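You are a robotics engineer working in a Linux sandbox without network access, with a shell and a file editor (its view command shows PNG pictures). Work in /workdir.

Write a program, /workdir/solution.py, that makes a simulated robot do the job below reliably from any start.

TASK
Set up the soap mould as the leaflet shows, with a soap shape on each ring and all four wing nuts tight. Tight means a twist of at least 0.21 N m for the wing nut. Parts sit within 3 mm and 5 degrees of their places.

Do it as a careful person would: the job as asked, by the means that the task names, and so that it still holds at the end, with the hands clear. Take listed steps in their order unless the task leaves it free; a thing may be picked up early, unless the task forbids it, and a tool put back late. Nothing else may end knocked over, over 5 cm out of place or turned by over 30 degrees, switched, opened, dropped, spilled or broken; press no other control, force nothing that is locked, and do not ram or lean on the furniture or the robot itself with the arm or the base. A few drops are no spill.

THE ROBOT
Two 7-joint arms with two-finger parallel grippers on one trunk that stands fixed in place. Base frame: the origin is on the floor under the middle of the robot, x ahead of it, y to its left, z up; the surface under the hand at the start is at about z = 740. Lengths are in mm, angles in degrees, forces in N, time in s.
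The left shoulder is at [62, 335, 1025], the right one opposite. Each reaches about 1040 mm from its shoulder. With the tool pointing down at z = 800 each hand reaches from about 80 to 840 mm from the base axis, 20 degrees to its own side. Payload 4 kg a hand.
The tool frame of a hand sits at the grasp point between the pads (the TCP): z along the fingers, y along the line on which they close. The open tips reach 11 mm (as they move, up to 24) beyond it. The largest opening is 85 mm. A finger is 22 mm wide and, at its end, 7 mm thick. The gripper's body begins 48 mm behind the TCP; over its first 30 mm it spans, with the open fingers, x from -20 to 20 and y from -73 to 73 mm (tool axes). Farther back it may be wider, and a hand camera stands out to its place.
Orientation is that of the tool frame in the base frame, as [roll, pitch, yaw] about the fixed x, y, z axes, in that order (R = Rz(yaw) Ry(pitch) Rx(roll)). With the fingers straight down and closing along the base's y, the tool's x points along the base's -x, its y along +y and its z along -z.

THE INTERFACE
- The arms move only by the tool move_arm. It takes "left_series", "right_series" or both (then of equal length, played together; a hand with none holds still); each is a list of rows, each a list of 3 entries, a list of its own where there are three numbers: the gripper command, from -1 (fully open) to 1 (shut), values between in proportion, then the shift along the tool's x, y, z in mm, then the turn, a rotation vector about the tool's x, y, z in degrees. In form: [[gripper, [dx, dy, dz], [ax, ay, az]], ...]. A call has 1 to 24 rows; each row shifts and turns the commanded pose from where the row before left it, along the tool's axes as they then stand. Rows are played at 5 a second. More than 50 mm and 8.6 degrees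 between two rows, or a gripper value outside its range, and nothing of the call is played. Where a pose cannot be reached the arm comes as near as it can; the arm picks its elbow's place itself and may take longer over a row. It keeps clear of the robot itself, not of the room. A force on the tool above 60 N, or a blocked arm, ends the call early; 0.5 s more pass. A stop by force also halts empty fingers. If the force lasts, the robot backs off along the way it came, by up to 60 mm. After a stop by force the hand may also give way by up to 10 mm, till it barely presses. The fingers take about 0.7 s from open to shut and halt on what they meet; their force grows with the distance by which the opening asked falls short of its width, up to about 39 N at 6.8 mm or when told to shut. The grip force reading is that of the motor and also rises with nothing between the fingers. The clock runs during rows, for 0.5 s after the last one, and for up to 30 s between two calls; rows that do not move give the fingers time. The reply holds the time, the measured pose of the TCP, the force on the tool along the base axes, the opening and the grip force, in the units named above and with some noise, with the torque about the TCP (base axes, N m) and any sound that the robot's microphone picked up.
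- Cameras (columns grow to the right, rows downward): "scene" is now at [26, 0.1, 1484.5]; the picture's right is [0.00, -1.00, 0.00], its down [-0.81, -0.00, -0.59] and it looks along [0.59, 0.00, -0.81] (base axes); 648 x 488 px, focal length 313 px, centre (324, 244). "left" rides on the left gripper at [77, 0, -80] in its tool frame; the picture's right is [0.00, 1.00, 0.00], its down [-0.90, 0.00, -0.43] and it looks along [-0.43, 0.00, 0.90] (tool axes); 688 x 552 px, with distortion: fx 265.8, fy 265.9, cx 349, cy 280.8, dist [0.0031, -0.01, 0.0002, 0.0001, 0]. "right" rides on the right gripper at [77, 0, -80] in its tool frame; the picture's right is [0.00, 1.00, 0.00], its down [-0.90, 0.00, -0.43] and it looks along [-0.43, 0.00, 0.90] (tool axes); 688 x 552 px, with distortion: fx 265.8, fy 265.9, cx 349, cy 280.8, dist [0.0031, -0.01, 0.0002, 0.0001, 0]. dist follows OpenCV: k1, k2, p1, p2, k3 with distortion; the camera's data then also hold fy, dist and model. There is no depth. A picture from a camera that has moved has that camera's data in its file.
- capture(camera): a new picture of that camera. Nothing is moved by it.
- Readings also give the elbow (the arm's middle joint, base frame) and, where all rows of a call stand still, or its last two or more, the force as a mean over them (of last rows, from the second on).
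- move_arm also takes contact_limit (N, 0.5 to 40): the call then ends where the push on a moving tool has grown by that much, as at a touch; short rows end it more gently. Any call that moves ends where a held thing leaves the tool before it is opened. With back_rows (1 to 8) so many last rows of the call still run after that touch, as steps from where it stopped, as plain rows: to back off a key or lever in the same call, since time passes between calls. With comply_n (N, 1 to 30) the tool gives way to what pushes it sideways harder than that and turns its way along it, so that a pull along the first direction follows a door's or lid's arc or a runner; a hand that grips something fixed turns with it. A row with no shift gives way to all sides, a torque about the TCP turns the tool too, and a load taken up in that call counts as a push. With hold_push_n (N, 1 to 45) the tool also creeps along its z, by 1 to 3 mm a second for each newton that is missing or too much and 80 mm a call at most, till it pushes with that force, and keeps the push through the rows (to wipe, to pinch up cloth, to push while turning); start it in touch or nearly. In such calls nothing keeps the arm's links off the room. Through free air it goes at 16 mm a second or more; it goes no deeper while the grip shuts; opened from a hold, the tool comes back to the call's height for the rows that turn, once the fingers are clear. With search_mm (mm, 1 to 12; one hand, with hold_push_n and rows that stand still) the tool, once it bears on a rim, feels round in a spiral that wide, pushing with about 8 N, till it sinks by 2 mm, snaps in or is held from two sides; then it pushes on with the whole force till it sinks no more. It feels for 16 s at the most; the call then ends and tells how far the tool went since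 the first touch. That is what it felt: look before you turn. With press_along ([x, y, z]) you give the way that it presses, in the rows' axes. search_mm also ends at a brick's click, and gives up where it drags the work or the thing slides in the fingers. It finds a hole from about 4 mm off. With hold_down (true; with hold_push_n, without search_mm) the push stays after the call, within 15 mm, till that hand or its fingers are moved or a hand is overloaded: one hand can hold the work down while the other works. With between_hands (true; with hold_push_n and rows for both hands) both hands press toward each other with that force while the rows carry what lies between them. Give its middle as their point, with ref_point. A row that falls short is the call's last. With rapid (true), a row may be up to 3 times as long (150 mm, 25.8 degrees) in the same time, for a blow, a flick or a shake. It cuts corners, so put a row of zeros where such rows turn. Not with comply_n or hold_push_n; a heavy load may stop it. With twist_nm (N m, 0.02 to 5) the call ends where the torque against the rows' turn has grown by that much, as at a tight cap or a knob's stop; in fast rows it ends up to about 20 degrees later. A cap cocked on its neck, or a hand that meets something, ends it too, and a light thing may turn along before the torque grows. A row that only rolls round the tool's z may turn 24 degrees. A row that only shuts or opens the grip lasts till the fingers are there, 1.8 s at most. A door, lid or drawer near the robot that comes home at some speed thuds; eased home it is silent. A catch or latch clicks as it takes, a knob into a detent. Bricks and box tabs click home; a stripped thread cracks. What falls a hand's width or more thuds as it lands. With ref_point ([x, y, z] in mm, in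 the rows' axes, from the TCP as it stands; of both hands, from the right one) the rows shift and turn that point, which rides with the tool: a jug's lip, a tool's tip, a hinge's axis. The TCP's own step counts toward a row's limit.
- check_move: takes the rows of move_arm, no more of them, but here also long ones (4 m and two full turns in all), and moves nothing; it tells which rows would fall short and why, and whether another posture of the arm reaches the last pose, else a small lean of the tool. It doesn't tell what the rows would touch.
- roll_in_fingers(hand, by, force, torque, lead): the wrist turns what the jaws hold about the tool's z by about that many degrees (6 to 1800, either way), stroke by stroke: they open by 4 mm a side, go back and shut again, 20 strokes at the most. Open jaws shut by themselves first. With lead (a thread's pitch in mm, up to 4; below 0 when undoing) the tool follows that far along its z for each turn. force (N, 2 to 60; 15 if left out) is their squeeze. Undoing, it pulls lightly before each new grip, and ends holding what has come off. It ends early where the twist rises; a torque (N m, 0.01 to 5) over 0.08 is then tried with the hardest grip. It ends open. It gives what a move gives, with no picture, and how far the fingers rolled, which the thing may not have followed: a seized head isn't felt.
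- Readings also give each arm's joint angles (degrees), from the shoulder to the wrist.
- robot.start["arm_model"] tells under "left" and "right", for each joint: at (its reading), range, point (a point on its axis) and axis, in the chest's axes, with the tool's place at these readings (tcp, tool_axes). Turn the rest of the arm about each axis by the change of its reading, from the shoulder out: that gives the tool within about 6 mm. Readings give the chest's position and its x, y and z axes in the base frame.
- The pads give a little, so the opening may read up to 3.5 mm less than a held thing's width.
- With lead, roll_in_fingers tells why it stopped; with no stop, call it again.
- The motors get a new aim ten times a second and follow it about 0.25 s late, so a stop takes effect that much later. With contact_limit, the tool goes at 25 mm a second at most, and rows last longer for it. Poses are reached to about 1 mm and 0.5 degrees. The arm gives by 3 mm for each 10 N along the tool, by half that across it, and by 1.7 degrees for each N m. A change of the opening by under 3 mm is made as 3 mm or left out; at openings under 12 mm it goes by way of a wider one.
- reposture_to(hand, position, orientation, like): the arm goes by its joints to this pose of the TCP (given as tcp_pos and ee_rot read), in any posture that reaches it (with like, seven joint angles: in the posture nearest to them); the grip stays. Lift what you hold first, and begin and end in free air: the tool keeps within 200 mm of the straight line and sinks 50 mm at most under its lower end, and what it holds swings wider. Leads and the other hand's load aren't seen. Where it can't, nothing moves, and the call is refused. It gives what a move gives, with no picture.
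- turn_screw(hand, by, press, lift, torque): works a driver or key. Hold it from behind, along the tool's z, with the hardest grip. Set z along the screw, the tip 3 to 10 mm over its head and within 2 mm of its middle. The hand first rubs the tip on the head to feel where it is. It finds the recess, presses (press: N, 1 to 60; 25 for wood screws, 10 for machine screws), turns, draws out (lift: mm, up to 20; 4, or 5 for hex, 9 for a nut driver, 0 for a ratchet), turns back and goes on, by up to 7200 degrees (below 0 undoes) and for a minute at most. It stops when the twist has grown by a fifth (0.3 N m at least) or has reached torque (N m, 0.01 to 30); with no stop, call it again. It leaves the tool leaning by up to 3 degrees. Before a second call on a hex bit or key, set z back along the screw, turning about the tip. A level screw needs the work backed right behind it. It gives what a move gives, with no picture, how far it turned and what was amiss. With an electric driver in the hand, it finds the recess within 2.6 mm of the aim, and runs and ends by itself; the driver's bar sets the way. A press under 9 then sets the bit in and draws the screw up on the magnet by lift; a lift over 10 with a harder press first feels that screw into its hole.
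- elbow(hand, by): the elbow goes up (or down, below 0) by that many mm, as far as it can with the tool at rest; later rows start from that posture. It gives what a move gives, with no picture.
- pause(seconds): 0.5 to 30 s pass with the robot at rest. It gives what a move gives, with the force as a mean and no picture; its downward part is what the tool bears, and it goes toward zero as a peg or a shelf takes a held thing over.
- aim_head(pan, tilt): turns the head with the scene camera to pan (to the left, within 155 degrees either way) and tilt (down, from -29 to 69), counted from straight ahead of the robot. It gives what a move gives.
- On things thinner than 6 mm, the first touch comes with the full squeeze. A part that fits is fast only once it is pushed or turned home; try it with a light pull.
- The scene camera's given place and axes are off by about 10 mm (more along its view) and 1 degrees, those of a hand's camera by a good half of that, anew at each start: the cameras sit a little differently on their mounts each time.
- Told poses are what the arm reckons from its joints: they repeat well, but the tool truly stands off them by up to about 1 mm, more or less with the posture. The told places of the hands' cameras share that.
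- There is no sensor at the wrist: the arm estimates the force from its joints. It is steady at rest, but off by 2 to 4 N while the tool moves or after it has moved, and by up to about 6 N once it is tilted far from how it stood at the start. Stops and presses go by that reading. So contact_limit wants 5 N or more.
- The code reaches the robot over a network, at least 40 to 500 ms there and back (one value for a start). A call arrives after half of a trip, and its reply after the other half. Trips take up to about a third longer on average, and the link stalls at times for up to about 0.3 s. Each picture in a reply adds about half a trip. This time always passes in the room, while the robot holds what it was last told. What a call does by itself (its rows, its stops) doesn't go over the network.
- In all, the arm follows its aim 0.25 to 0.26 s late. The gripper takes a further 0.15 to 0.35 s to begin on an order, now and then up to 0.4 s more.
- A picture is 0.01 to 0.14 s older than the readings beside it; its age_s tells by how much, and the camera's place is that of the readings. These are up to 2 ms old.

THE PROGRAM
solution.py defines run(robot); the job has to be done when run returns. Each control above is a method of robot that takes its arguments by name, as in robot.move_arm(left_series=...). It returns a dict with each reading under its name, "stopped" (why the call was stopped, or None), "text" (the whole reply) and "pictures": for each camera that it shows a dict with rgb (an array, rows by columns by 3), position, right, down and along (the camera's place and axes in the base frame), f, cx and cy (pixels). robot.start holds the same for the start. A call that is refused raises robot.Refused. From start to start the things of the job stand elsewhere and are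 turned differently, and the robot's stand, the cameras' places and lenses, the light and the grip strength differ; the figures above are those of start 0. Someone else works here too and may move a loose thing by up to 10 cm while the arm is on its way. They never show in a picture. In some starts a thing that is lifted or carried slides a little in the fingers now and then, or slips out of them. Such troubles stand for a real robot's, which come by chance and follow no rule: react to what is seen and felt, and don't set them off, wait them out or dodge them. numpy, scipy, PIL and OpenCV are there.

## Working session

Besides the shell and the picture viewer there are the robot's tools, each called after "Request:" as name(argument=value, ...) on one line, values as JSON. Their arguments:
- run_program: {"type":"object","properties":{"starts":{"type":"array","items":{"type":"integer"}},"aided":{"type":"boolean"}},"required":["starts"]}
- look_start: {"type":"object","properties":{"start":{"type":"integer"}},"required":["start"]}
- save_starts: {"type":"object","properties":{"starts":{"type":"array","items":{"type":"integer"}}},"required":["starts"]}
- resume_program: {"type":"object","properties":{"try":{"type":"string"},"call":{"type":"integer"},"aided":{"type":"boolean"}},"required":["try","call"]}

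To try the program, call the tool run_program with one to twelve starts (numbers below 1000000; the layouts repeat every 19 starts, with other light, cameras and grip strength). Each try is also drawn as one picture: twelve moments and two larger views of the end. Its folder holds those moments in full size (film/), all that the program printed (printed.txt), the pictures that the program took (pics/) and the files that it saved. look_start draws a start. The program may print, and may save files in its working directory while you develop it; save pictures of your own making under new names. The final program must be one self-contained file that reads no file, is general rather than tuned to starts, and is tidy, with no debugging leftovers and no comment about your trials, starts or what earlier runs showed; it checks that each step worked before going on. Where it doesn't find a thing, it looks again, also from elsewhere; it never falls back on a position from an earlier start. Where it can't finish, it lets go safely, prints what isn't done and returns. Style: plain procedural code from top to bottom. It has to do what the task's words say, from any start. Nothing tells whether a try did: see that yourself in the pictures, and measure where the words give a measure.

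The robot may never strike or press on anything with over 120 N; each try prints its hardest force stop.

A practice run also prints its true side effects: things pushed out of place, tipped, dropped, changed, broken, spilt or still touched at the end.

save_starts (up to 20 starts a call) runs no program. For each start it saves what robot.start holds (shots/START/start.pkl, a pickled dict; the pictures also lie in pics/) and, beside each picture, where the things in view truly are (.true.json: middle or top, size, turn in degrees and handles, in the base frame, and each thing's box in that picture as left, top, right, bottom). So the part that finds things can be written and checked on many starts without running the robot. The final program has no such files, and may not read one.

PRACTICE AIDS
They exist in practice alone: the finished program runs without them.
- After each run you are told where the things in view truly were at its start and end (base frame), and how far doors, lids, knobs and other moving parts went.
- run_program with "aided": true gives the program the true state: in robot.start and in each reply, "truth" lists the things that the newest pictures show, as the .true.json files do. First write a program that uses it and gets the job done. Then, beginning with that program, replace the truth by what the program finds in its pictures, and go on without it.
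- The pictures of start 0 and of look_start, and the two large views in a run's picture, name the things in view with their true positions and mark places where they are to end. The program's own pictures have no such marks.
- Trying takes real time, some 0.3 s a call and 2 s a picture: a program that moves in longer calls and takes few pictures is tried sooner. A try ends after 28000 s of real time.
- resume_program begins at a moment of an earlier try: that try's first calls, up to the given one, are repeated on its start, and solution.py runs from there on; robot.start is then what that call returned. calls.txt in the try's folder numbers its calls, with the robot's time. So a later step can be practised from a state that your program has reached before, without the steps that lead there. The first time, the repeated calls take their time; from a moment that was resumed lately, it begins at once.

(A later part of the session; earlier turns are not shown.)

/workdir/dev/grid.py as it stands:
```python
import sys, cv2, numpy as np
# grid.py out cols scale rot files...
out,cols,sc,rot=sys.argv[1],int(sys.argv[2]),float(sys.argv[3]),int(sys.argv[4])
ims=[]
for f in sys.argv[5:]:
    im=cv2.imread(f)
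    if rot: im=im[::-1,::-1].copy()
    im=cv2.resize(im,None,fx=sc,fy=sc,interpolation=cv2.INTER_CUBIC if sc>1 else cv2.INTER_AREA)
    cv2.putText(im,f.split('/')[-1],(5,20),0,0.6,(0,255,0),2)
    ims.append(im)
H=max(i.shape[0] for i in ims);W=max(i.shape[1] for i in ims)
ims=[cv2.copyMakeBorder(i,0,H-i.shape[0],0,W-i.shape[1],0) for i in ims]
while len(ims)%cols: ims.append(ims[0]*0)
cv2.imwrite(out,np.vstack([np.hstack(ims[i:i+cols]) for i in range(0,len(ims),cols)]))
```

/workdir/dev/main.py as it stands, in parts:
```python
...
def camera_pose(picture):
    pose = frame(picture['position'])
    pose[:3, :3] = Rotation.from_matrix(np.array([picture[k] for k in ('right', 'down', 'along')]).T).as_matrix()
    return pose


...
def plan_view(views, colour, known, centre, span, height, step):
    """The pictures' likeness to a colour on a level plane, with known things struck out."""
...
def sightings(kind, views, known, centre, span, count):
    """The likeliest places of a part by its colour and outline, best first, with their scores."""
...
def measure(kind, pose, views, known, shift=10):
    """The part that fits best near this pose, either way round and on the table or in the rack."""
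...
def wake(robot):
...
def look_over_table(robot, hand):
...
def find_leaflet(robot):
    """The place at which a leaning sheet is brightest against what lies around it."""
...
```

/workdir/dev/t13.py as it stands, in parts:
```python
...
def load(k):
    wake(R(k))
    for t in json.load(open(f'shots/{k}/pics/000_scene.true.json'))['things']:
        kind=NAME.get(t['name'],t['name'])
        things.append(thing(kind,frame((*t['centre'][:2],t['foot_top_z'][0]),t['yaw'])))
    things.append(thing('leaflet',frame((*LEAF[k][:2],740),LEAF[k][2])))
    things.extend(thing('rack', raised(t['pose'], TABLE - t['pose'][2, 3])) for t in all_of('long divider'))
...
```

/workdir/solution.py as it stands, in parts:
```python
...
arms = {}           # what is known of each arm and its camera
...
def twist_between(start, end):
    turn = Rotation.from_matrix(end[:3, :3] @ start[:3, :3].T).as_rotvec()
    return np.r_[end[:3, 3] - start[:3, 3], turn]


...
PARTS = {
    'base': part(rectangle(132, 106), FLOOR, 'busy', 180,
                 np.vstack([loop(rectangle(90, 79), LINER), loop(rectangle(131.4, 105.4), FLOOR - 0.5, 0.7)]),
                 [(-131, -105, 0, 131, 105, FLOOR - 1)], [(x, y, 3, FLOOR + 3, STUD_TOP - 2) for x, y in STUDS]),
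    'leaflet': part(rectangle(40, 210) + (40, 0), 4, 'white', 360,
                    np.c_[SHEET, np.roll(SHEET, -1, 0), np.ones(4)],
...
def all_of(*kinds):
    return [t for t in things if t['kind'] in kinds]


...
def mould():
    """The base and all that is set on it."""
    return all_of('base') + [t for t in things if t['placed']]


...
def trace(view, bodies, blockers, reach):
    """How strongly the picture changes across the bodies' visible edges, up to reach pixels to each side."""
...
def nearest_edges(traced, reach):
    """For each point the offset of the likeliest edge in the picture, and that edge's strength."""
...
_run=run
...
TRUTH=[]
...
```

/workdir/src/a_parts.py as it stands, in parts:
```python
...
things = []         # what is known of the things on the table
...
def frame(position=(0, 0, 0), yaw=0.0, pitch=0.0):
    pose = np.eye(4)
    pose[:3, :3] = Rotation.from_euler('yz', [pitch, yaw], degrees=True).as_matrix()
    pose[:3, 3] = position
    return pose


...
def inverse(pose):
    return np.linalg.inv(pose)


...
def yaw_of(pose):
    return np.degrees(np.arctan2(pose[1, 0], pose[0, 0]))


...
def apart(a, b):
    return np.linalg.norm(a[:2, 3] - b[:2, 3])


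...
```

Request:
run_program(starts=[0,9], aided=true)

```text
start 0: the program crashed; ended at 161 s after 88 calls; force stops 0; side effects: sm side0 is still touched; picture: runs/008_start0/film.png
truly, at the start (base frame, mm): mould base middle [543.0, -50.0, 781.0], turned -90.0 degrees; long divider middle [444.0, -313.0, 768.0], turned -85.0 degrees; long wall middle [390.0, 49.0, 760.0], turned -85.0 degrees; end wall middle [478.0, -310.0, 768.0], turned -85.0 degrees; cross divider middle [380.0, -318.0, 768.0], turned -85.0 degrees; clamp bar middle [507.0, 260.0, 746.0], turned -90.0 degrees; long wall middle [452.0, 263.0, 760.0], turned 87.0 degrees; end wall middle [516.0, -307.0, 768.0], turned -85.0 degrees; cross divider middle [412.0, -316.0, 768.0], turned -85.0 degrees; clamp bar middle [609.0, 235.0, 746.0], turned 90.0 degrees; soap heart middle [486.0, -482.0, 752.0], turned -69.0 degrees; soap star middle [799.0, -412.0, 752.0], turned 163.0 degrees; soap flower middle [792.0, -272.0, 752.0], turned 72.0 degrees; soap flower middle [586.0, -252.0, 752.0], turned 10.0 degrees; soap star middle [644.0, -432.0, 752.0], turned -32.0 degrees; soap heart middle [698.0, -145.0, 752.0], turned 91.0 degrees
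truly, at the end (base frame, mm): mould base middle [542.0, -50.0, 781.0], turned -90.0 degrees; long divider middle [444.0, -313.0, 768.0], turned -85.0 degrees; long wall middle [456.0, -49.0, 834.0], turned -88.0 degrees; end wall middle [478.0, -310.0, 768.0], turned -85.0 degrees; cross divider middle [380.0, -318.0, 768.0], turned -85.0 degrees; clamp bar middle [507.0, 260.0, 746.0], turned -90.0 degrees; long wall middle [632.0, -49.0, 778.0], turned 90.0 degrees; end wall middle [516.0, -307.0, 768.0], turned -85.0 degrees; cross divider middle [412.0, -316.0, 768.0], turned -85.0 degrees; clamp bar middle [609.0, 235.0, 746.0], turned 90.0 degrees; soap heart middle [486.0, -482.0, 752.0], turned -69.0 degrees; soap star middle [799.0, -412.0, 752.0], turned 163.0 degrees; soap flower middle [792.0, -272.0, 752.0], turned 72.0 degrees; soap flower middle [586.0, -252.0, 752.0], turned 10.0 degrees; soap star middle [644.0, -432.0, 752.0], turned -32.0 degrees; soap heart middle [698.0, -145.0, 752.0], turned 91.0 degrees
entry stop [ 0.8 -0.3 64.4] [-0.7  1.6  2.6]
  # 87 move_arm left {'hold_push_n': 8, 'search_mm': 2.5, 'press_along': [-0.005235963831419579, -0.04013124241587766, 0.9991806984049051]} t 161.3 [456.9, -58.6, 850.3] [177.4, -4.4, -88.2] w 20.0 F [-0.7, 0.3, 2.3] M [0.2, -0.27, 0.01] stopped in row 3 (left hand): it sank and bears again, or is held from two sides; the commanded pose is now the measured one ["left joints allow a turn about the tool's z of: [170.0, -260.0]", 'the left tool went since the first touch: [2.8, 5.0, -8.7]']
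t: 161.3
left_tcp_pos: [456.9, -58.6, 850.3]
left_ee_rot: [177.4, -4.4, -88.2]
left_wrist_force: [-0.7, 0.3, 2.3]
left_mean force: [-1.01, 1.3, 6.92]
left_wrist_torque: [0.2, -0.27, 0.01]
left_grip_width: 20.0
left_gripper_force: 39.2
left_joint angles: [18.9, 51.1, -44.0, 79.5, 32.4, 60.9, 22.2]
left_elbow: [370.1, 232.0, 1292.1]
right_tcp_pos: [369.7, -334.4, 1029.3]
right_ee_rot: [-179.9, -0.1, 90.2]
right_wrist_force: [0.1, -0.1, -0.4]
right_mean force: [0.11, -0.04, -0.38]
right_wrist_torque: [0.3, 0.04, -0.02]
right_grip_width: 85.2
right_gripper_force: 0.0
right_joint angles: [-7.0, 2.1, -6.1, 107.7, 0.2, 70.3, 91.1]
right_elbow: [74.0, -337.2, 1445.2]
left joints allow a turn about the tool's z of: [170.0, -260.0]
the left tool went since the first touch: [2.8, 5.0, -8.7]
chest position: [-0.1, 0.0, 1024.8]
chest axes: [[1.0, 0.0, 0.0], [0.0, 1.0, 0.0], [0.0, 0.0, 1.0]]
head pan, tilt: [0.0, 47.9]
stopped in row 3 (left hand): it sank and bears again, or is held from two sides; the commanded pose is now the measured one
      end [ 3.6  4.8 55.8] [-0.7  0.3  2.3]
Traceback (most recent call last):
  File "solution.py", line 1086, in run
    _run(_Rec(robot,REPLAY,NCALL))
    ~~~~^^^^^^^^^^^^^^^^^^^^^^^^^^
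  File "solution.py", line 1037, in run
    set_part(robot, 'long wall', frame((0, y, FLOOR), yaw), STUD_TOP - FLOOR)
    ~~~~~~~~^^^^^^^^^^^^^^^^^^^^^^^^^^^^^^^^^^^^^^^^^^^^^^^^^^^^^^^^^^^^^^^^^
  File "solution.py", line 1028, in set_part
    put(robot, body, grip, inverse(base) @ grip['goal'], entry)
    ~~~^^^^^^^^^^^^^^^^^^^^^^^^^^^^^^^^^^^^^^^^^^^^^^^^^^^^^^^^
  File "solution.py", line 1006, in put
    raise Trouble('the %s does not go home' % kind)
<run_path>.Trouble: the long wall does not go home

start 9: the program crashed; ended at 30 s after 10 calls; force stops 0; side effects: none; picture: runs/008_start9/film.png
truly, at the start (base frame, mm): mould base middle [467.0, -75.0, 781.0], turned 8.0 degrees; long divider middle [489.0, -348.0, 768.0], turned -99.0 degrees; long wall middle [327.0, 196.0, 760.0], turned -86.0 degrees; end wall middle [523.0, -354.0, 768.0], turned -99.0 degrees; cross divider middle [426.0, -338.0, 768.0], turned -99.0 degrees; clamp bar middle [457.0, 210.0, 746.0], turned -90.0 degrees; long wall middle [398.0, 207.0, 760.0], turned 87.0 degrees; end wall middle [560.0, -360.0, 768.0], turned -99.0 degrees; cross divider middle [458.0, -343.0, 768.0], turned -99.0 degrees; clamp bar middle [609.0, 333.0, 746.0], turned -1.0 degrees; soap heart middle [557.0, -536.0, 752.0], turned 2.0 degrees; soap star middle [652.0, -177.0, 752.0], turned -62.0 degrees; soap flower middle [657.0, -110.0, 752.0], turned -123.0 degrees; soap flower middle [651.0, -385.0, 752.0], turned -128.0 degrees; soap star middle [621.0, -494.0, 752.0], turned -124.0 degrees; soap heart middle [622.0, -561.0, 752.0], turned 18.0 degrees
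truly, at the end (base frame, mm): mould base middle [467.0, -75.0, 781.0], turned 8.0 degrees; long divider middle [489.0, -348.0, 768.0], turned -99.0 degrees; long wall middle [327.0, 196.0, 760.0], turned -86.0 degrees; end wall middle [523.0, -354.0, 768.0], turned -99.0 degrees; cross divider middle [426.0, -338.0, 768.0], turned -99.0 degrees; clamp bar middle [457.0, 210.0, 746.0], turned -90.0 degrees; long wall middle [398.0, 207.0, 760.0], turned 87.0 degrees; end wall middle [560.0, -360.0, 768.0], turned -99.0 degrees; cross divider middle [458.0, -343.0, 768.0], turned -99.0 degrees; clamp bar middle [609.0, 333.0, 746.0], turned -1.0 degrees; soap heart middle [557.0, -536.0, 752.0], turned 2.0 degrees; soap star middle [652.0, -177.0, 752.0], turned -62.0 degrees; soap flower middle [657.0, -110.0, 752.0], turned -123.0 degrees; soap flower middle [651.0, -385.0, 752.0], turned -128.0 degrees; soap star middle [621.0, -494.0, 752.0], turned -124.0 degrees; soap heart middle [622.0, -561.0, 752.0], turned 18.0 degrees
Traceback (most recent call last):
  File "solution.py", line 1086, in run
    _run(_Rec(robot,REPLAY,NCALL))
    ~~~~^^^^^^^^^^^^^^^^^^^^^^^^^^
  File "solution.py", line 1033, in run
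    survey(robot)
    ~~~~~~^^^^^^^
  File "solution.py", line 815, in survey
    base = find_base(views['left'])
  File "solution.py", line 759, in find_base
    raise Trouble('the mould base is not to be seen')
<run_path>.Trouble: the mould base is not to be seen
```

```bash
cd /workdir; head -80 runs/008_start0/printed.txt | cut -c1-260 | grep -v "^left_\|^right_"; ls runs/008_start0/pics/*.png | tail -12 | xargs -n1 basename | tr '\n' ' '
```

```text
left camera calibrated to 0.20 mm
right camera calibrated to 0.23 mm
    long wall 0.86 0.96 [390.   48.4 740. ] -85.3
    long wall 0.71 0.95 [452.5 262.2 740. ] 86.7
    clamp bar 0.95 0.93 [609.4 234.9 740. ] 89.9
    clamp bar 0.92 0.78 [507.9 259.9 740. ] 89.8
    end wall 0.81 0.77 [ 516.1 -306.8  748. ] -85.1
    end wall 0.8 0.82 [ 478.3 -310.1  748. ] -85.0
    long divider 0.59 0.75 [ 444.5 -314.5  748. ] 94.8
    cross divider 0.29 0.83 [ 380.6 -318.8  748. ] 94.9
    cross divider 0.27 0.76 [ 412.2 -313.2  748. ] 94.9
    heart 0.77 0.7 [ 699.5 -145.8  740. ] 90.5
    heart 0.72 0.55 [ 488.6 -477.3  740. ] 162.8
    flower 0.79 0.74 [ 586.1 -251.9  740. ] 10.3
    flower 0.66 0.87 [ 792.9 -272.2  740. ] 12.4
    star 0.74 0.81 [ 643.3 -431.6  740. ] 39.2
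    star 0.66 0.77 [ 799.7 -409.8  740. ] 18.8
    wing nut 0.79 0.71 [371.1 253.  740. ] 146.2
    wing nut 0.72 0.5 [674.8 147.5 740. ] 166.2
    wing nut 0.7 0.53 [719.1 295.9 740. ] 4.4
    wing nut 0.45 0.7 [492.1 487.2 740. ] 114.8
[('heart', array([-62., -41.]), np.float64(0.0)), ('heart', array([62., 41.]), np.float64(180.0)), ('star', array([ 0., 41.]), np.float64(180.0)), ('star', array([  0., -41.]), np.float64(0.0)), ('flower', array([-62.,  41.]), np.float64(0.0)), ('flower', arra
long wall left 153
      hover long wall 0.99 [452.74 262.05 760.  ] 86.87 err [ 0.7 -0.9 -0. ] -0.1
      near long wall 0.99 [452.84 261.75 760.  ] 86.88 err [ 0.8 -1.3  0. ] -0.1
      width 20.0 20.0
      held long wall 0.91 [635.8  -49.81 850.79] 90.07 err [ 0.8 -0.8 -0.2] 0.1
      mould base 0.97 [543.58 -51.24 781.28] 90.04 err [ 0.6 -1.2  0.3] 0.0
      in hand [-0.13 -0.91 -0.24] [-0.24 -0.09  0.12]
      settle [-0.21 -0.01 -3.17] [-0.18  0.15  0.05]
      settle [ 0.19  0.39 -0.97] [-0.18  0.05  0.05]
      settle [ 0.19  0.69 -1.27] [ 0.32 -0.35  0.05]
      settle [0.29 0.09 0.53] [-0.28  0.15  0.05]
      held long wall 0.94 [635.56 -50.84 848.03] 90.06 err [ 0.6 -0.8  0. ] 0.1
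      mould base 0.97 [543.58 -51.28 781.33] 90.03 err [ 0.6 -1.3  0.3] 0.0
      in hand [-0.12 -0.94 -0.25] [-0.24 -0.07  0.1 ]
      settle [ 0.31 -0.45 -2.73] [0.22 0.06 0.04]
      settle [-0.39 -0.05 -1.83] [0.22 0.06 0.04]
      settle [-0.29  0.15  0.37] [-0.38  0.06  0.04]
  # 56 move_arm left {'contact_limit': 8} t 113.0 [634.8, -41.0, 859.3] [179.5, -0.1, 90.2] w 20.0 F [-1.4, 0.7, 2.3] M [-0.18, -0.33, -0.09] stopped in row 6 (left hand): the force on the tool changed by as much as was asked; the commanded pose now lies on th
      entry stop [ 0.3  0.4 65.6] [-1.4  0.7  2.3]
  # 57 move_arm left {'hold_push_n': 8, 'search_mm': 2.5, 'press_along': [-0.0017453283658983092, -0.008726522207103697, 0.9999604000354534]} t 121.6 [631.8, -41.5, 794.2] [180.0, -2.0, 90.1] w 20.0 F [0.1, -0.4, 3.1] M [0.19, -0.11, -0.03] stopped in row 3 (l
t: 121.6
left joints allow a turn about the tool's z of: [320.0, -60.0]
the left tool went since the first touch: [-3.4, 0.0, -65.1]
chest position: [-0.1, 0.0, 1024.8]
chest axes: [[1.0, 0.0, 0.0], [0.0, 1.0, 0.0], [0.0, 0.0, 1.0]]
head pan, tilt: [0.0, 47.9]
stopped in row 3 (left hand): it sank and bears again, or is held from two sides; the commanded pose is now the measured one
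      end [-2.7 -0.1  0.5] [ 0.1 -0.4  3.1]
      after long wall 0.96 [632.62 -50.21 777.83] 90.15 err [ 0.6 -1.2 -0.2] 0.1
      mould base 0.89 [543.07 -51.13 781.25] 90.21 err [ 1.1 -1.1  0.3] 0.2
   placed long wall [0.59 0.45 0.09] [ 0.02 -0.04 -0.06]
long wall left 128
      hover long wall 0.99 [390.73  47.98 760.  ] -85.25 err [ 0.7 -1.   0. ] -0.2
      near long wall 0.96 [390.56  47.68 760.  ] -85.24 err [ 0.6 -1.3  0. ] -0.2
      width 20.0 20.0
      held long wall 0.28 [454.52 -52.6  851.82] -91.26 err [ 0.5 -1.6  0.8] -1.3
      mould base 0.93 [543.41 -50.47 781.63] 90.12 err [ 1.4 -0.5  0.6] 0.1
      in hand [ 1.26 -0.04 -0.34] [-2.33 -1.11  1.75]
      settle [ 0.09 -0.33 -2.28] [ 0.1  -0.18 -0.3 ]
      settle [-0.01 -0.03 -0.68] [-0.4  -0.19  0.2 ]
041_right.png 044_right.png 048_left.png 050_left.png 058_left.png 063_left.png 074_left.png 078_left.png 080_left.png 087_left.png 095_left.png 105_left.png 
```

```bash
cd /workdir; cat > dev/replay.py <<'E'
import sys,pickle,os; sys.path.insert(0,'/workdir/dev')
import numpy as np, cv2
np.set_printoptions(suppress=True,linewidth=200,precision=2)
def read(run):
    L=[]
    with open(f'/workdir/runs/{run}/log.pkl','rb') as f:
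        try:
            while True: L.append(pickle.load(f))
        except EOFError: pass
    return L
class End(BaseException): pass
class Fake:
    class Refused(Exception): pass
    def __init__(s,run,stop=10**9): s.L=read(run); s.start=s.L[0]; s.n=0; s.stop=stop
    def __getattr__(s,name):
        def call(**kw):
            s.n+=1
            if s.n>=len(s.L) or s.n>s.stop: raise End()
            m,k,rep=s.L[s.n]
            assert m==name,(s.n,m,name)
            if isinstance(rep,tuple): raise s.Refused(rep[1])
            if rep.get('truth'): S.TRUTH[:]=rep['truth']
            return rep
        return call
import importlib.util
def module(path='/workdir/solution.py'):
    global S
    sp=importlib.util.spec_from_file_location('S',path); S=importlib.util.module_from_spec(sp); sp.loader.exec_module(S); return S
def overlay(S,view,bodies,blockers=(),sc=2,crop=None,hand=False):
    im=cv2.resize(view['rgb'][...,::-1].astype(np.uint8),None,fx=sc,fy=sc,interpolation=cv2.INTER_CUBIC)
    for b in bodies:
        if S.PARTS[b['kind']]['edges'] is None: continue
        t=S.trace(view,[b],[o for o in list(bodies)+list(blockers) if o is not b],2)
        if t:
            off,st=S.nearest_edges(t,2)
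            for p,o,s_ in zip(t['pixels'],off,st):
                cv2.circle(im,tuple((((p+0.5)*sc-0.5)*16).astype(int).tolist()),12,(0,255,0) if abs(o)<0.8 and s_>0.3 else (0,0,255),-1,cv2.LINE_AA,4)
    if hand:
        m=cv2.resize(view['clear'],None,fx=sc,fy=sc,interpolation=cv2.INTER_NEAREST)
        cv2.drawContours(im,cv2.findContours(m,cv2.RETR_LIST,cv2.CHAIN_APPROX_SIMPLE)[0],-1,(255,255,0),1)
    if crop: im=im[crop[1]*sc:crop[3]*sc,crop[0]*sc:crop[2]*sc]
    return im
E
cat > /tmp/x.py <<'E'
import sys,io,contextlib; sys.path.insert(0,'/workdir/dev')
from replay import *
S=module()
views=[]
_l=S.look
def look(r,h):
    v=_l(r,h); views.append((r.n,v,S.arms[h]['tool'])); return v
S.look=look
ims=[]
_s=S.settle
def settle(robot,hand,goal,size):
    n,v,t=views[-1]; b=S.all_of('base')[0]
    body=[x for x in S.things if 'held' in x and not x['placed']][0]
    print('@@',n,'base',b['pose'][:3,3],b['pose'][:3,2]*57.3,'viewtool-tool',S.twist_between(t,v['tool'])*(1,1,1,57,57,57),'goal',goal[:3,3],'body',body['pose'][:3,3],body['pose'][:3,2]*57.3,file=sys.stderr)
    ims.append(overlay(S,v,[body]+S.mould(),sc=1,hand=True))
    _s(robot,hand,goal,size)
S.settle=settle
with contextlib.redirect_stdout(io.StringIO()):
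  try: S._run(Fake('008_start0'))
  except (End,S.Trouble): pass
cv2.imwrite('/workdir/dev/g.png',np.vstack([np.hstack(ims[:2]),np.hstack(ims[2:4])]))
E
python3 /tmp/x.py
```

```text
@@ 47 base [543.59 -51.21 739.78] [-0.   -0.04 57.3 ] viewtool-tool [ 2.02  0.19 -0.59  0.19  0.11  0.08] goal [634.49 -41.31 864.63] body [635.64 -49.84 830.79] [ 0.45  0.1  57.3 ]
@@ 52 base [543.58 -51.24 739.83] [ 0.   -0.05 57.3 ] viewtool-tool [ 2.26  0.3  -0.15  0.17  0.06  0.07] goal [634.51 -41.35 860.67] body [635.6  -50.66 828.03] [-0.1 -0.5 57.3]
@@ 72 base [543.43 -50.42 740.13] [-0.02 -0.07 57.3 ] viewtool-tool [ 0.06 -1.91 -0.33  0.11 -0.17  0.06] goal [453.39 -61.93 864.82] body [455.5  -52.15 831.85] [-2.8  -1.3  57.22]
@@ 79 base [543.48 -50.66 740.36] [-0.05 -0.1  57.3 ] viewtool-tool [ 0.12 -2.14  0.1   0.1  -0.19  0.08] goal [453.34 -63.4  861.47] body [454.99 -52.21 828.78] [-0.75  0.55 57.29]
```

View /workdir/dev/g.png

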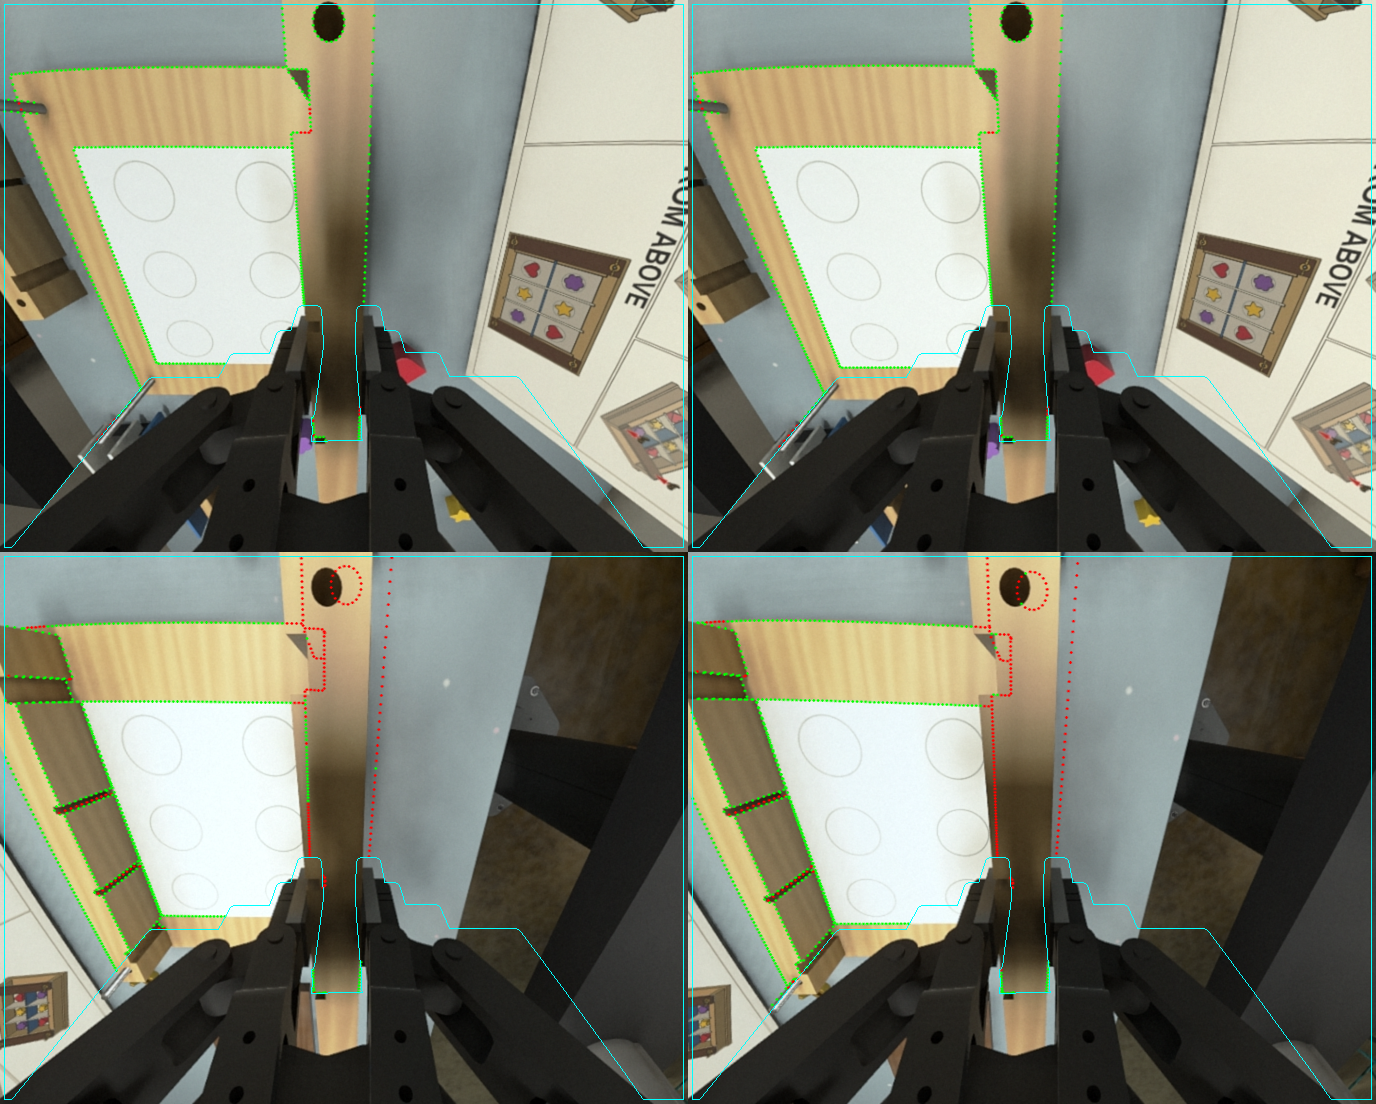

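```bash
cd /workdir; cat > /tmp/x.py <<'E'
import sys; sys.path.insert(0,'/workdir/dev')
from replay import *
S=module(); L=read('008_start0')
from scipy.spatial.transform import Rotation as R
def tool(rep,h):
    p=S.frame(rep[h+'_tcp_pos']); p[:3,:3]=R.from_euler('xyz',rep[h+'_ee_rot'],degrees=True).as_matrix(); return p
last=L[0]
for h in S.HANDS:
    m=S.inverse(tool(last,h))@S.camera_pose(last['pictures'][h]); print(h,m[:3,3],R.from_matrix(m[:3,:3]).as_euler('xyz',degrees=True))
for i,(n,k,r) in enumerate(L[1:],1):
    if n=='capture' and k['camera']=='left':
        h='left'; p=r['pictures'][h]; m=S.inverse(tool(last,h))@S.camera_pose(p)
        print(i,m[:3,3],R.from_matrix(m[:3,:3]).as_euler('xyz',degrees=True),last[h+'_tcp_pos'],last[h+'_ee_rot'],last[h+'_grip_width'],p.get('age_s'))
    elif n!='capture': last=r
print({k:v for k,v in p.items() if k!='rgb'}); print([k for k in L[47][2]], L[47][2]['text'])
for i in range(40,58):
    n,k,r=L[i]
    if n!='capture': print(i,r['t'],r['left_tcp_pos'],r['left_ee_rot'],r['left_joint angles'],np.array([x[1] for x in k['left_series']]).sum(0),np.array([x[2] for x in k['left_series']]).sum(0))
E
python3 /tmp/x.py
```

```text
left [ 75.9   -1.17 -79.7 ] [-25.54   0.12  90.06]
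right [ 77.3  -0.4 -78.3] [-25.58   0.16  90.02]
6 [ 75.52   1.   -79.6 ] [-25.39   0.02  90.01] [399.3, 509.2, 1023.5] [-179.8, -4.6, 90.4] 85.2 0.054
8 [ 75.85   0.96 -79.76] [-25.39   0.09  90.03] [450.0, 262.4, 1023.0] [-179.8, -5.2, 89.7] 85.2 0.028
10 [ 75.88   1.2  -79.63] [-25.48   0.04  90.04] [379.4, 52.5, 1029.7] [179.9, -0.2, 90.2] 85.2 0.032
12 [ 76.14   1.12 -79.56] [-25.35   0.02  90.  ] [468.1, -21.1, 891.7] [179.8, -5.0, 50.7] 85.2 0.029
14 [ 76.62   1.64 -79.92] [-25.31   0.05  90.03] [573.7, -109.6, 911.8] [179.9, -5.0, 50.8] 85.2 0.038
16 [ 78.04   0.36 -79.9 ] [-25.56  -0.18  90.01] [556.6, 9.2, 881.9] [179.8, -5.0, -39.2] 85.2 0.037
18 [ 77.15  -1.44 -79.55] [-25.62   0.06  90.01] [506.4, -2.2, 901.5] [-179.8, -5.1, -129.2] 85.2 0.026
39 [ 75.68   0.85 -79.7 ] [-25.33   0.08  89.98] [453.9, 273.1, 865.7] [179.9, 0.0, 86.6] 85.2 0.033
41 [ 75.73   1.04 -79.9 ] [-25.36   0.06  90.05] [453.6, 272.3, 817.7] [179.9, 0.0, 87.2] 32.0 0.046
47 [ 75.82   0.89 -79.37] [-25.35   0.01  89.98] [634.8, -40.1, 867.2] [-179.9, 0.2, 90.1] 20.0 0.042
52 [ 75.96   1.09 -79.77] [-25.37   0.06  90.  ] [634.2, -41.4, 864.1] [179.6, -0.4, 90.1] 20.0 0.052
61 [ 75.72   0.93 -79.51] [-25.41   0.02  90.01] [632.3, -41.1, 883.1] [180.0, -2.0, 90.1] 85.2 0.036
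64 [ 78.51  -0.89 -79.73] [-25.62  -0.14  90.03] [389.8, 38.5, 865.9] [179.9, -0.2, -85.4] 85.2 0.041
66 [ 78.27  -0.8  -79.66] [-25.6   -0.04  90.05] [391.6, 37.7, 818.2] [-180.0, -0.1, -85.3] 32.0 0.039
72 [ 77.97  -1.07 -79.23] [-25.65  -0.05  90.  ] [453.4, -62.3, 867.6] [-179.7, 0.1, -89.6] 20.0 0.043
79 [ 78.17  -1.06 -79.63] [-25.64  -0.08  89.98] [454.3, -62.1, 865.0] [178.0, -1.3, -88.3] 20.0 0.035
88 [ 78.21  -0.73 -79.75] [-25.61  -0.11  90.07] [456.9, -58.6, 850.3] [177.4, -4.4, -88.2] 20.0 0.023
{'position': array([ 463.5, -130.3,  935.7]), 'right': array([-1.  , -0.03,  0.04]), 'down': array([-0.01,  0.93,  0.36]), 'along': array([-0.05,  0.36, -0.93]), 'f': 265.8, 'cx': 349.0, 'cy': 280.8, 'fy': 265.9, 'dist': array([ 0.  , -0.01,  0.  ,  0.  ,  0.  ]), 'model': 'radial', 'age_s': 0.023}
['stopped', 'text', 'taken', 'truth', 'pictures'] taken
40 94.4 [453.6, 272.3, 817.7] [179.9, 0.0, 87.2] [5.5, 31.3, -3.6, 113.9, 3.3, 34.9, -98.5] [-1.09 -0.6  47.62] [ 0.1   0.   -0.27]
42 95.4 [453.2, 272.0, 811.7] [179.9, 0.0, 86.7] [5.6, 32.0, -3.6, 114.2, 3.5, 33.8, -98.2] [-0.58 -0.2   5.62] [ 0.1  -0.    0.32]
43 97.8 [453.7, 271.4, 776.3] [179.9, 0.0, 86.7] [6.3, 36.6, -2.8, 115.4, 3.6, 28.0, -98.4] [-0.26  0.16 35.62] [ 0.1   0.   -0.18]
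44 98.9 [453.5, 271.4, 776.3] [179.9, 0.0, 86.7] [6.3, 36.6, -2.8, 115.5, 3.6, 28.0, -98.4] [0. 0. 0.] [0. 0. 0.]
45 100.1 [453.5, 271.5, 796.5] [179.9, 0.0, 86.7] [6.2, 33.9, -2.9, 114.9, 3.2, 31.3, -98.0] [ -0.     0.03 -20.  ] [ 0.  0. -0.]
46 104.1 [634.8, -40.1, 867.2] [-179.9, 0.2, 90.1] [31.9, 62.3, -2.5, 35.7, 1.9, 82.0, -123.5] [-306.07  189.97  -70.47] [-0.    0.01 -3.07]
48 105.2 [634.7, -41.3, 867.8] [179.6, -0.3, 90.1] [32.4, 62.3, -2.1, 35.8, 2.4, 81.8, -123.9] [-1.21 -0.31 -0.43] [-0.35  0.32 -0.05]
49 106.0 [634.3, -41.7, 865.6] [179.7, -0.3, 90.1] [32.4, 62.4, -2.1, 35.9, 2.3, 81.6, -123.9] [-0.02 -0.22  1.66] [ 0.15 -0.18 -0.05]
50 107.5 [634.3, -42.0, 865.9] [-179.9, 0.2, 90.1] [32.1, 62.6, -2.4, 35.5, 1.9, 82.0, -123.6] [0.38 0.19 0.97] [ 0.05 -0.18 -0.05]
51 108.3 [634.2, -41.4, 864.1] [179.6, -0.4, 90.1] [32.5, 62.3, -2.0, 36.3, 2.4, 81.3, -123.9] [0.69 0.19 1.26] [-0.35  0.32 -0.05]
53 109.5 [634.2, -40.9, 863.4] [179.7, 0.1, 90.1] [32.1, 62.0, -2.3, 37.1, 2.1, 80.6, -123.7] [0.05 0.31 0.43] [ 0.16 -0.28 -0.04]
54 110.2 [634.9, -41.3, 862.5] [179.7, 0.1, 90.1] [32.2, 62.2, -2.2, 36.8, 2.1, 80.6, -123.7] [-0.45  0.3   1.23] [ 0.06  0.22 -0.04]
55 111.0 [634.8, -41.5, 860.3] [179.7, -0.5, 90.1] [32.5, 62.7, -2.0, 36.2, 2.3, 81.2, -123.8] [-0.05 -0.4   1.83] [ 0.06  0.22 -0.04]
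56 113.0 [634.8, -41.0, 859.3] [179.5, -0.1, 90.2] [32.4, 62.3, -2.0, 37.3, 2.2, 80.1, -123.8] [-0.08 -0.05  9.  ] [ 0.  0. -0.]
57 121.6 [631.8, -41.5, 794.2] [180.0, -2.0, 90.1] [33.4, 66.6, -0.7, 39.7, 2.4, 74.8, -124.5] [0. 0. 0.] [0. 0. 0.]
```

```bash
cd /workdir; cat > dev/cmd.py <<'E'
import sys; sys.path.insert(0,'/workdir/dev')
from replay import *
S=module(); L=read(sys.argv[1]); h=sys.argv[2]; a,b=int(sys.argv[3]),int(sys.argv[4])
from scipy.spatial.transform import Rotation as R
def tool(rep,h):
    p=S.frame(rep[h+'_tcp_pos']); p[:3,:3]=R.from_euler('xyz',rep[h+'_ee_rot'],degrees=True).as_matrix(); return p
C=tool(L[0],h); k6=np.array([1,1,1,57.3,57.3,57.3])
for i,(n,k,r) in enumerate(L[1:],1):
    if isinstance(r,tuple): continue
    if n=='reposture_to' and k['hand']==h:
        C=S.frame(k['position']); C[:3,:3]=R.from_euler('xyz',k['orientation'],degrees=True).as_matrix()
    if h+'_series' in k:
        C0=C
        for g,d,t in k[h+'_series']:
            s=S.frame(d); s[:3,:3]=R.from_rotvec(t,degrees=True).as_matrix(); C=C@s
        if r['stopped']: C=tool(r,h)
        if a<=i<=b: print(i,len(k[h+'_series']),'cmd',S.twist_between(C0,C)*k6,'meas-cmd',S.twist_between(C,tool(r,h))*k6,'STOP' if r['stopped'] else '')
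E
python3 dev/cmd.py 008_start0 left 1 86
```

```text
5 3 cmd [ 29.38 115.5   -6.46   4.8    0.11   0.3 ] meas-cmd [-0.08 -1.3  -0.04 -0.2   0.1   0.12] 
7 7 cmd [  50.19 -249.04   -0.7     0.4    -0.2    -0.42] meas-cmd [ 0.42  0.94  0.16 -0.    0.3  -0.17] 
9 6 cmd [ -69.43 -209.6     6.64   -5.2    -0.2     0.26] meas-cmd [-0.75  0.64  0.22  0.2   0.2   0.04] 
11 6 cmd [  87.55  -73.48 -137.55    4.78   -1.68  -39.34] meas-cmd [ 0.4   0.52 -0.23  0.07  0.04 -0.1 ] 
13 4 cmd [107.07 -87.6   20.09   0.13   0.15   0.13] meas-cmd [-1.07 -0.38 -0.22  0.01 -0.04 -0.12] 
15 14 cmd [-18.11 119.15 -30.22   0.05  -0.01 -89.98] meas-cmd [-0.06 -0.73  0.1  -0.14  0.09 -0.15] 
17 14 cmd [-49.64 -11.88  19.59   0.17   0.01 -89.97] meas-cmd [-0.62 -0.26  0.12 -0.35 -0.   -0.15] 
19 24 cmd [-113.75  327.77  108.33   -3.88   -4.24 -178.52] meas-cmd [-0.77  0.38  0.38 -0.23  0.12  0.24] 
20 5 cmd [-23.7   68.28  22.57  -0.86   0.03  37.79] meas-cmd [-0.68 -0.01  0.61 -0.15  0.2   0.05] 
38 8 cmd [  84.71 -121.28 -166.43   -0.29   -0.19   -3.42] meas-cmd [-0.39  0.27 -0.16 -0.05  0.1  -0.13] 
40 4 cmd [ -0.53  -1.02 -47.62   0.01   0.1    0.27] meas-cmd [-0.16  0.49 -0.54 -0.06 -0.    0.2 ] 
42 1 cmd [-0.22 -0.56 -5.62  0.01  0.1  -0.32] meas-cmd [-0.34  0.75 -0.92 -0.06 -0.1   0.02] 
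43 9 cmd [  0.12  -0.23 -35.62   0.01   0.1    0.18] meas-cmd [ 0.04  0.38 -0.7  -0.07 -0.2  -0.16] 
44 1 cmd [0. 0. 0. 0. 0. 0.] meas-cmd [-0.16  0.38 -0.7  -0.07 -0.2  -0.16] 
45 3 cmd [ 0.07 -0.02 20.    0.    0.    0.  ] meas-cmd [-0.23  0.5  -0.5  -0.07 -0.2  -0.16] 
46 16 cmd [ 180.65 -311.87   69.79    0.01   -0.      3.07] meas-cmd [ 0.42  0.77  0.41 -0.27 -0.    0.17] 
48 1 cmd [-0.31 -1.21  0.43  0.32 -0.35  0.05] meas-cmd [ 0.63  0.78  0.58 -0.09 -0.15  0.11] 
49 1 cmd [-0.21 -0.01 -1.67 -0.18  0.15  0.05] meas-cmd [ 0.45  0.39  0.05  0.09 -0.2   0.06] 
50 1 cmd [ 0.19  0.39 -0.97 -0.18  0.05  0.05] meas-cmd [ 0.26 -0.29  1.31 -0.24  0.14  0.01] 
51 1 cmd [ 0.19  0.69 -1.26  0.32 -0.35  0.05] meas-cmd [-0.03 -0.39  0.78  0.04 -0.01 -0.05] 
53 1 cmd [ 0.31  0.05 -0.43 -0.28  0.16  0.04] meas-cmd [-0.34  0.06  0.5  -0.18 -0.07 -0.09] 
54 1 cmd [ 0.31 -0.45 -1.23  0.22  0.06  0.04] meas-cmd [ 0.05  0.11  0.83 -0.41 -0.13 -0.12] 
55 1 cmd [-0.39 -0.04 -1.83  0.22  0.06  0.04] meas-cmd [ 0.34 -0.05  0.46 -0.03 -0.19 -0.16] 
56 6 cmd [ 0.34  0.45 -0.54 -0.43 -0.39 -0.06] meas-cmd [0. 0. 0. 0. 0. 0.] STOP
57 3 cmd [ -3.    -0.5  -65.1    1.9    0.5   -0.09] meas-cmd [0. 0. 0. 0. 0. 0.] STOP
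58 1 cmd [0. 0. 0. 0. 0. 0.] meas-cmd [-0.1  0.  -0.2  0.   0.   0. ] 
59 6 cmd [ 0.  0. 90.  0.  0.  0.] meas-cmd [ 0.5  0.4 -1.1  0.  -0.   0. ] 
60 1 cmd [0. 0. 0. 0. 0. 0.] meas-cmd [ 0.5  0.4 -1.1  0.  -0.   0. ] 
62 24 cmd [-231.     76.05    6.9    -0.3     2.8  -167.77] meas-cmd [ 0.5   0.75 -1.2  -0.19 -0.14 -0.02] 
63 3 cmd [-10.5    3.46 -23.92   0.09   0.01  -7.63] meas-cmd [-0.5   0.49 -1.28 -0.21  0.08 -0.09] 
65 4 cmd [  1.83  -0.31 -47.82   0.21  -0.08   0.15] meas-cmd [-0.53  0.   -1.16 -0.31  0.08 -0.14] 
67 1 cmd [-0.21  0.04 -6.12  0.1   0.01  0.06] meas-cmd [-0.33 -0.24 -1.34 -0.42  0.17 -0.2 ] 
68 9 cmd [ -0.11   0.47 -35.82   0.11  -0.09   0.05] meas-cmd [ 0.48 -0.11 -1.23 -0.52  0.26  0.15] 
69 1 cmd [0. 0. 0. 0. 0. 0.] meas-cmd [ 0.58 -0.21 -1.23 -0.52  0.16  0.24] 
70 3 cmd [-0.05 -0.18 20.    0.    0.    0.  ] meas-cmd [ 0.74 -0.23 -0.93 -0.52  0.16  0.24] 
71 9 cmd [ 61.02 -99.95  69.74   0.06   0.06  -4.54] meas-cmd [ 0.61 -0.38  0.43 -0.36 -0.16 -0.01] 
73 1 cmd [-0.01  0.37  0.22 -1.15  2.59  1.49] meas-cmd [ 0.52 -0.05 -0.29 -0.46  0.02  0.29] 
74 1 cmd [ 0.09 -0.32 -0.78  0.1  -0.17 -0.3 ] meas-cmd [ 0.54 -0.02 -1.1  -0.06  0.21  0.09] 
75 1 cmd [-0.01 -0.03 -0.68 -0.4  -0.19  0.2 ] meas-cmd [ 0.64  0.2  -0.82 -0.25 -0.11 -0.1 ] 
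76 1 cmd [-0.11 -0.23 -0.28  0.19  0.33  0.19] meas-cmd [ 0.65  0.23 -0.94 -0.46  0.06  0.3 ] 
77 1 cmd [-0.01 -0.03  0.12  0.2  -0.17 -0.4 ] meas-cmd [ 0.26 -0.04 -0.36 -0.16  0.25  0.1 ] 
78 1 cmd [ 0.39  0.27 -0.58 -0.3  -0.19  0.2 ] meas-cmd [ 1.17 -0.21 -0.19 -0.45 -0.08 -0.09] 
80 1 cmd [-0.96 -1.3  -0.54  0.76  0.51  0.05] meas-cmd [ 0.73  0.29  0.65 -0.43  0.23 -0.05] 
81 1 cmd [ 0.45 -0.48 -2.33 -0.02 -0.31 -0.04] meas-cmd [ 0.08  0.37 -0.01 -0.4   0.05 -0.1 ] 
82 1 cmd [ 0.64 -0.09 -0.83 -0.03  0.18  0.05] meas-cmd [ 0.14 -0.04  0.02 -0.36 -0.14 -0.05] 
83 1 cmd [-0.06  0.4  -0.03 -0.03  0.19 -0.05] meas-cmd [ 0.3  -0.64 -0.55 -0.35  0.18 -0.01] 
84 1 cmd [-0.16  0.6   0.57 -0.02 -0.31 -0.04] meas-cmd [ 0.07  0.06 -0.23 -0.41 -0.01 -0.06] 
85 1 cmd [ 0.24 -0.7  -0.34  0.07  0.19  0.05] meas-cmd [ 0.23 -0.15  0.01 -0.38 -0.19 -0.02] 
86 6 cmd [ 0.83 -0.25 -2.79 -0.18 -0.19 -0.02] meas-cmd [0. 0. 0. 0. 0. 0.] STOP
```

```bash
cd /workdir; cat > /tmp/x.py <<'E'
import sys,io,contextlib; sys.path.insert(0,'/workdir/dev')
from replay import *
S=module(); r=Fake('008_start9')
S.wake(r); S.things.append(S.find_leaflet(r)); print(S.things[0]['pose'][:3,3])
vs=S.look_over_table(r,'left')
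ims=[v['rgb'][...,::-1].astype(np.uint8) for v in vs[1:]]
for sc,p in S.sightings('base',vs,S.things,*S.WHOLE_TABLE,3):
    n=min(vs,key=lambda v:S.apart(v['pose'],p))
    for turn in (0,90):
        su,b=S.measure('base',p@S.frame(yaw=turn),[n],[],25); print(sc,p[:3,3],S.yaw_of(p),su,b['pose'][:3,3],S.yaw_of(b['pose']))
pv=S.plan_view(vs,'busy',S.things,*S.WHOLE_TABLE,758,2.5)[0]
pv=cv2.resize(cv2.cvtColor((pv.T[::-1,::-1]*255).astype(np.uint8),cv2.COLOR_GRAY2BGR),(688,354))
pv=cv2.copyMakeBorder(pv,0,552-354,0,0,0)
cv2.imwrite('/workdir/dev/g.png',np.hstack([ims[1],pv]))
E
python3 /tmp/x.py
```

```text
[ 716. -182.  740.]
0.46888718008995056 [510.5 620.5 740. ] 89.99999999999999 0.2834737740414311 [497.64 626.38 740.  ] 90.71339868655578
0.46888718008995056 [510.5 620.5 740. ] 89.99999999999999 0.28313127795623544 [512.61 637.51 740.  ] -179.27614724603362
0.467579185962677 [ 310.5 -259.5  740. ] 82.5 0.17654638285231897 [ 335.77 -284.43  740.  ] 80.8010885700688
0.467579185962677 [ 310.5 -259.5  740. ] 82.5 0.1816784986878504 [ 328.85 -256.69  740.  ] 171.31881879304805
0.40485066175460815 [160.5 593.  740. ] 35.0 0.1823962386940079 [185.68 578.85 740.  ] 32.94965359181842
0.40485066175460815 [160.5 593.  740. ] 35.0 0.18629506145404695 [177.13 579.93 740.  ] 121.40318803596904
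```

View /workdir/dev/g.png

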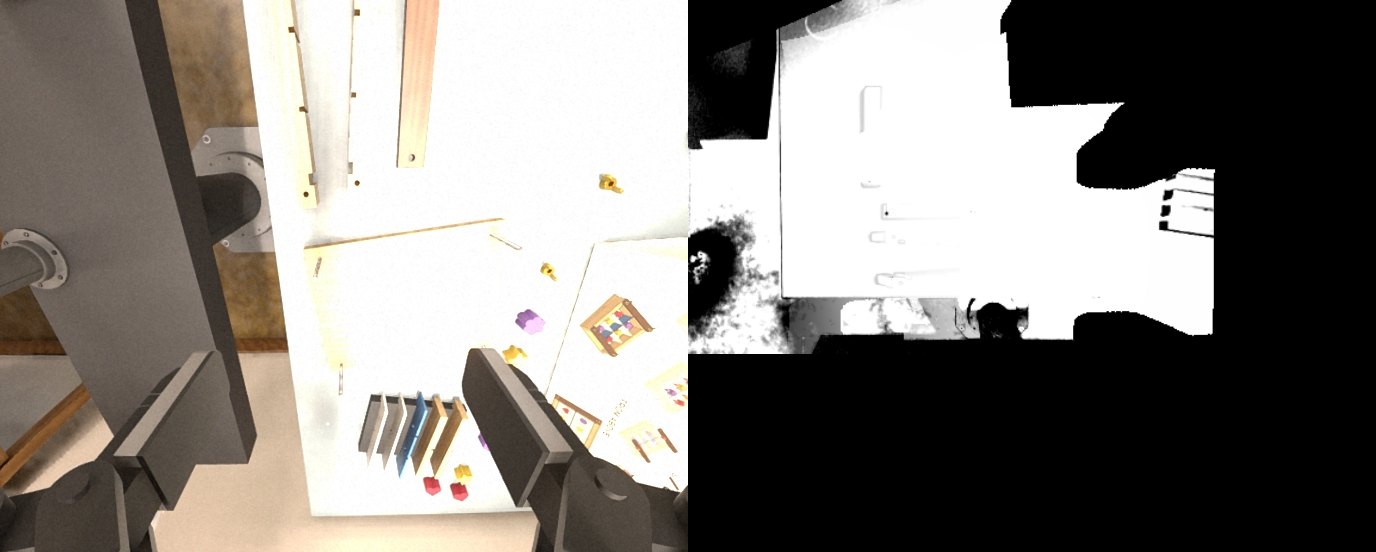

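```bash
cd /workdir; python3 dev/grid.py dev/g.png 3 0.6 0 $(ls runs/008_start9/pics/*.png); python3 - <<'E'
import cv2,glob,numpy as np
for d in ('008_start9','008_start0','007_start5','007_start10','007_start13'):
  for h in ('left','right'):
    out=[]
    for f in sorted(glob.glob(f'/workdir/runs/{d}/pics/*{h}.png'))[:11]:
        im=cv2.imread(f).astype(float); g=im.mean(2); lin=(g/255)**2.2
        out.append('%d/%d/%d/%d%%'%(g.mean(),np.median(g),255*lin.mean()**(1/2.2),100*(g>250).mean()))
    print(d,h,' '.join(out))
E
```

```text
008_start9 left 202/231/214/28% 145/123/166/20% 192/251/209/51% 177/205/196/39%
008_start9 right 131/149/149/0%
008_start0 left 113/109/136/0% 98/72/123/1% 122/126/148/6% 114/87/143/6% 126/150/150/4% 146/173/167/8% 146/174/167/7% 136/165/159/3% 112/120/135/0% 103/109/124/0% 133/147/153/0%
008_start0 right 120/128/139/2% 99/102/114/0% 115/111/137/4% 111/98/135/0% 118/139/141/0% 137/157/156/0% 124/152/145/0% 135/161/161/6% 126/130/145/0%
007_start5 left 109/119/124/0% 87/98/103/0% 101/113/120/0% 96/97/117/0% 97/118/114/0% 105/126/123/0% 112/129/130/0%
007_start5 right 109/107/124/0% 86/98/96/0% 94/99/109/0% 122/127/144/0% 115/134/133/0% 129/150/146/0% 109/128/128/0%
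007_start10 left 117/108/143/5% 101/80/123/0% 112/123/134/0% 116/85/143/2% 130/161/151/0% 138/166/158/0% 153/183/173/2% 124/141/138/0%
007_start10 right 139/150/156/4% 130/136/149/5% 139/137/163/13% 131/127/159/1% 166/206/189/9% 163/197/183/9% 156/194/180/12% 130/136/152/7%
007_start13 left 111/108/134/2% 88/74/107/0% 110/110/131/1% 107/79/132/2% 135/164/158/1% 145/175/168/3% 130/157/152/0% 118/140/131/0%
007_start13 right 117/125/133/0% 107/115/122/0% 96/94/116/0% 114/105/139/2% 138/168/161/3% 135/165/155/0% 120/149/142/0% 123/130/140/0%
```

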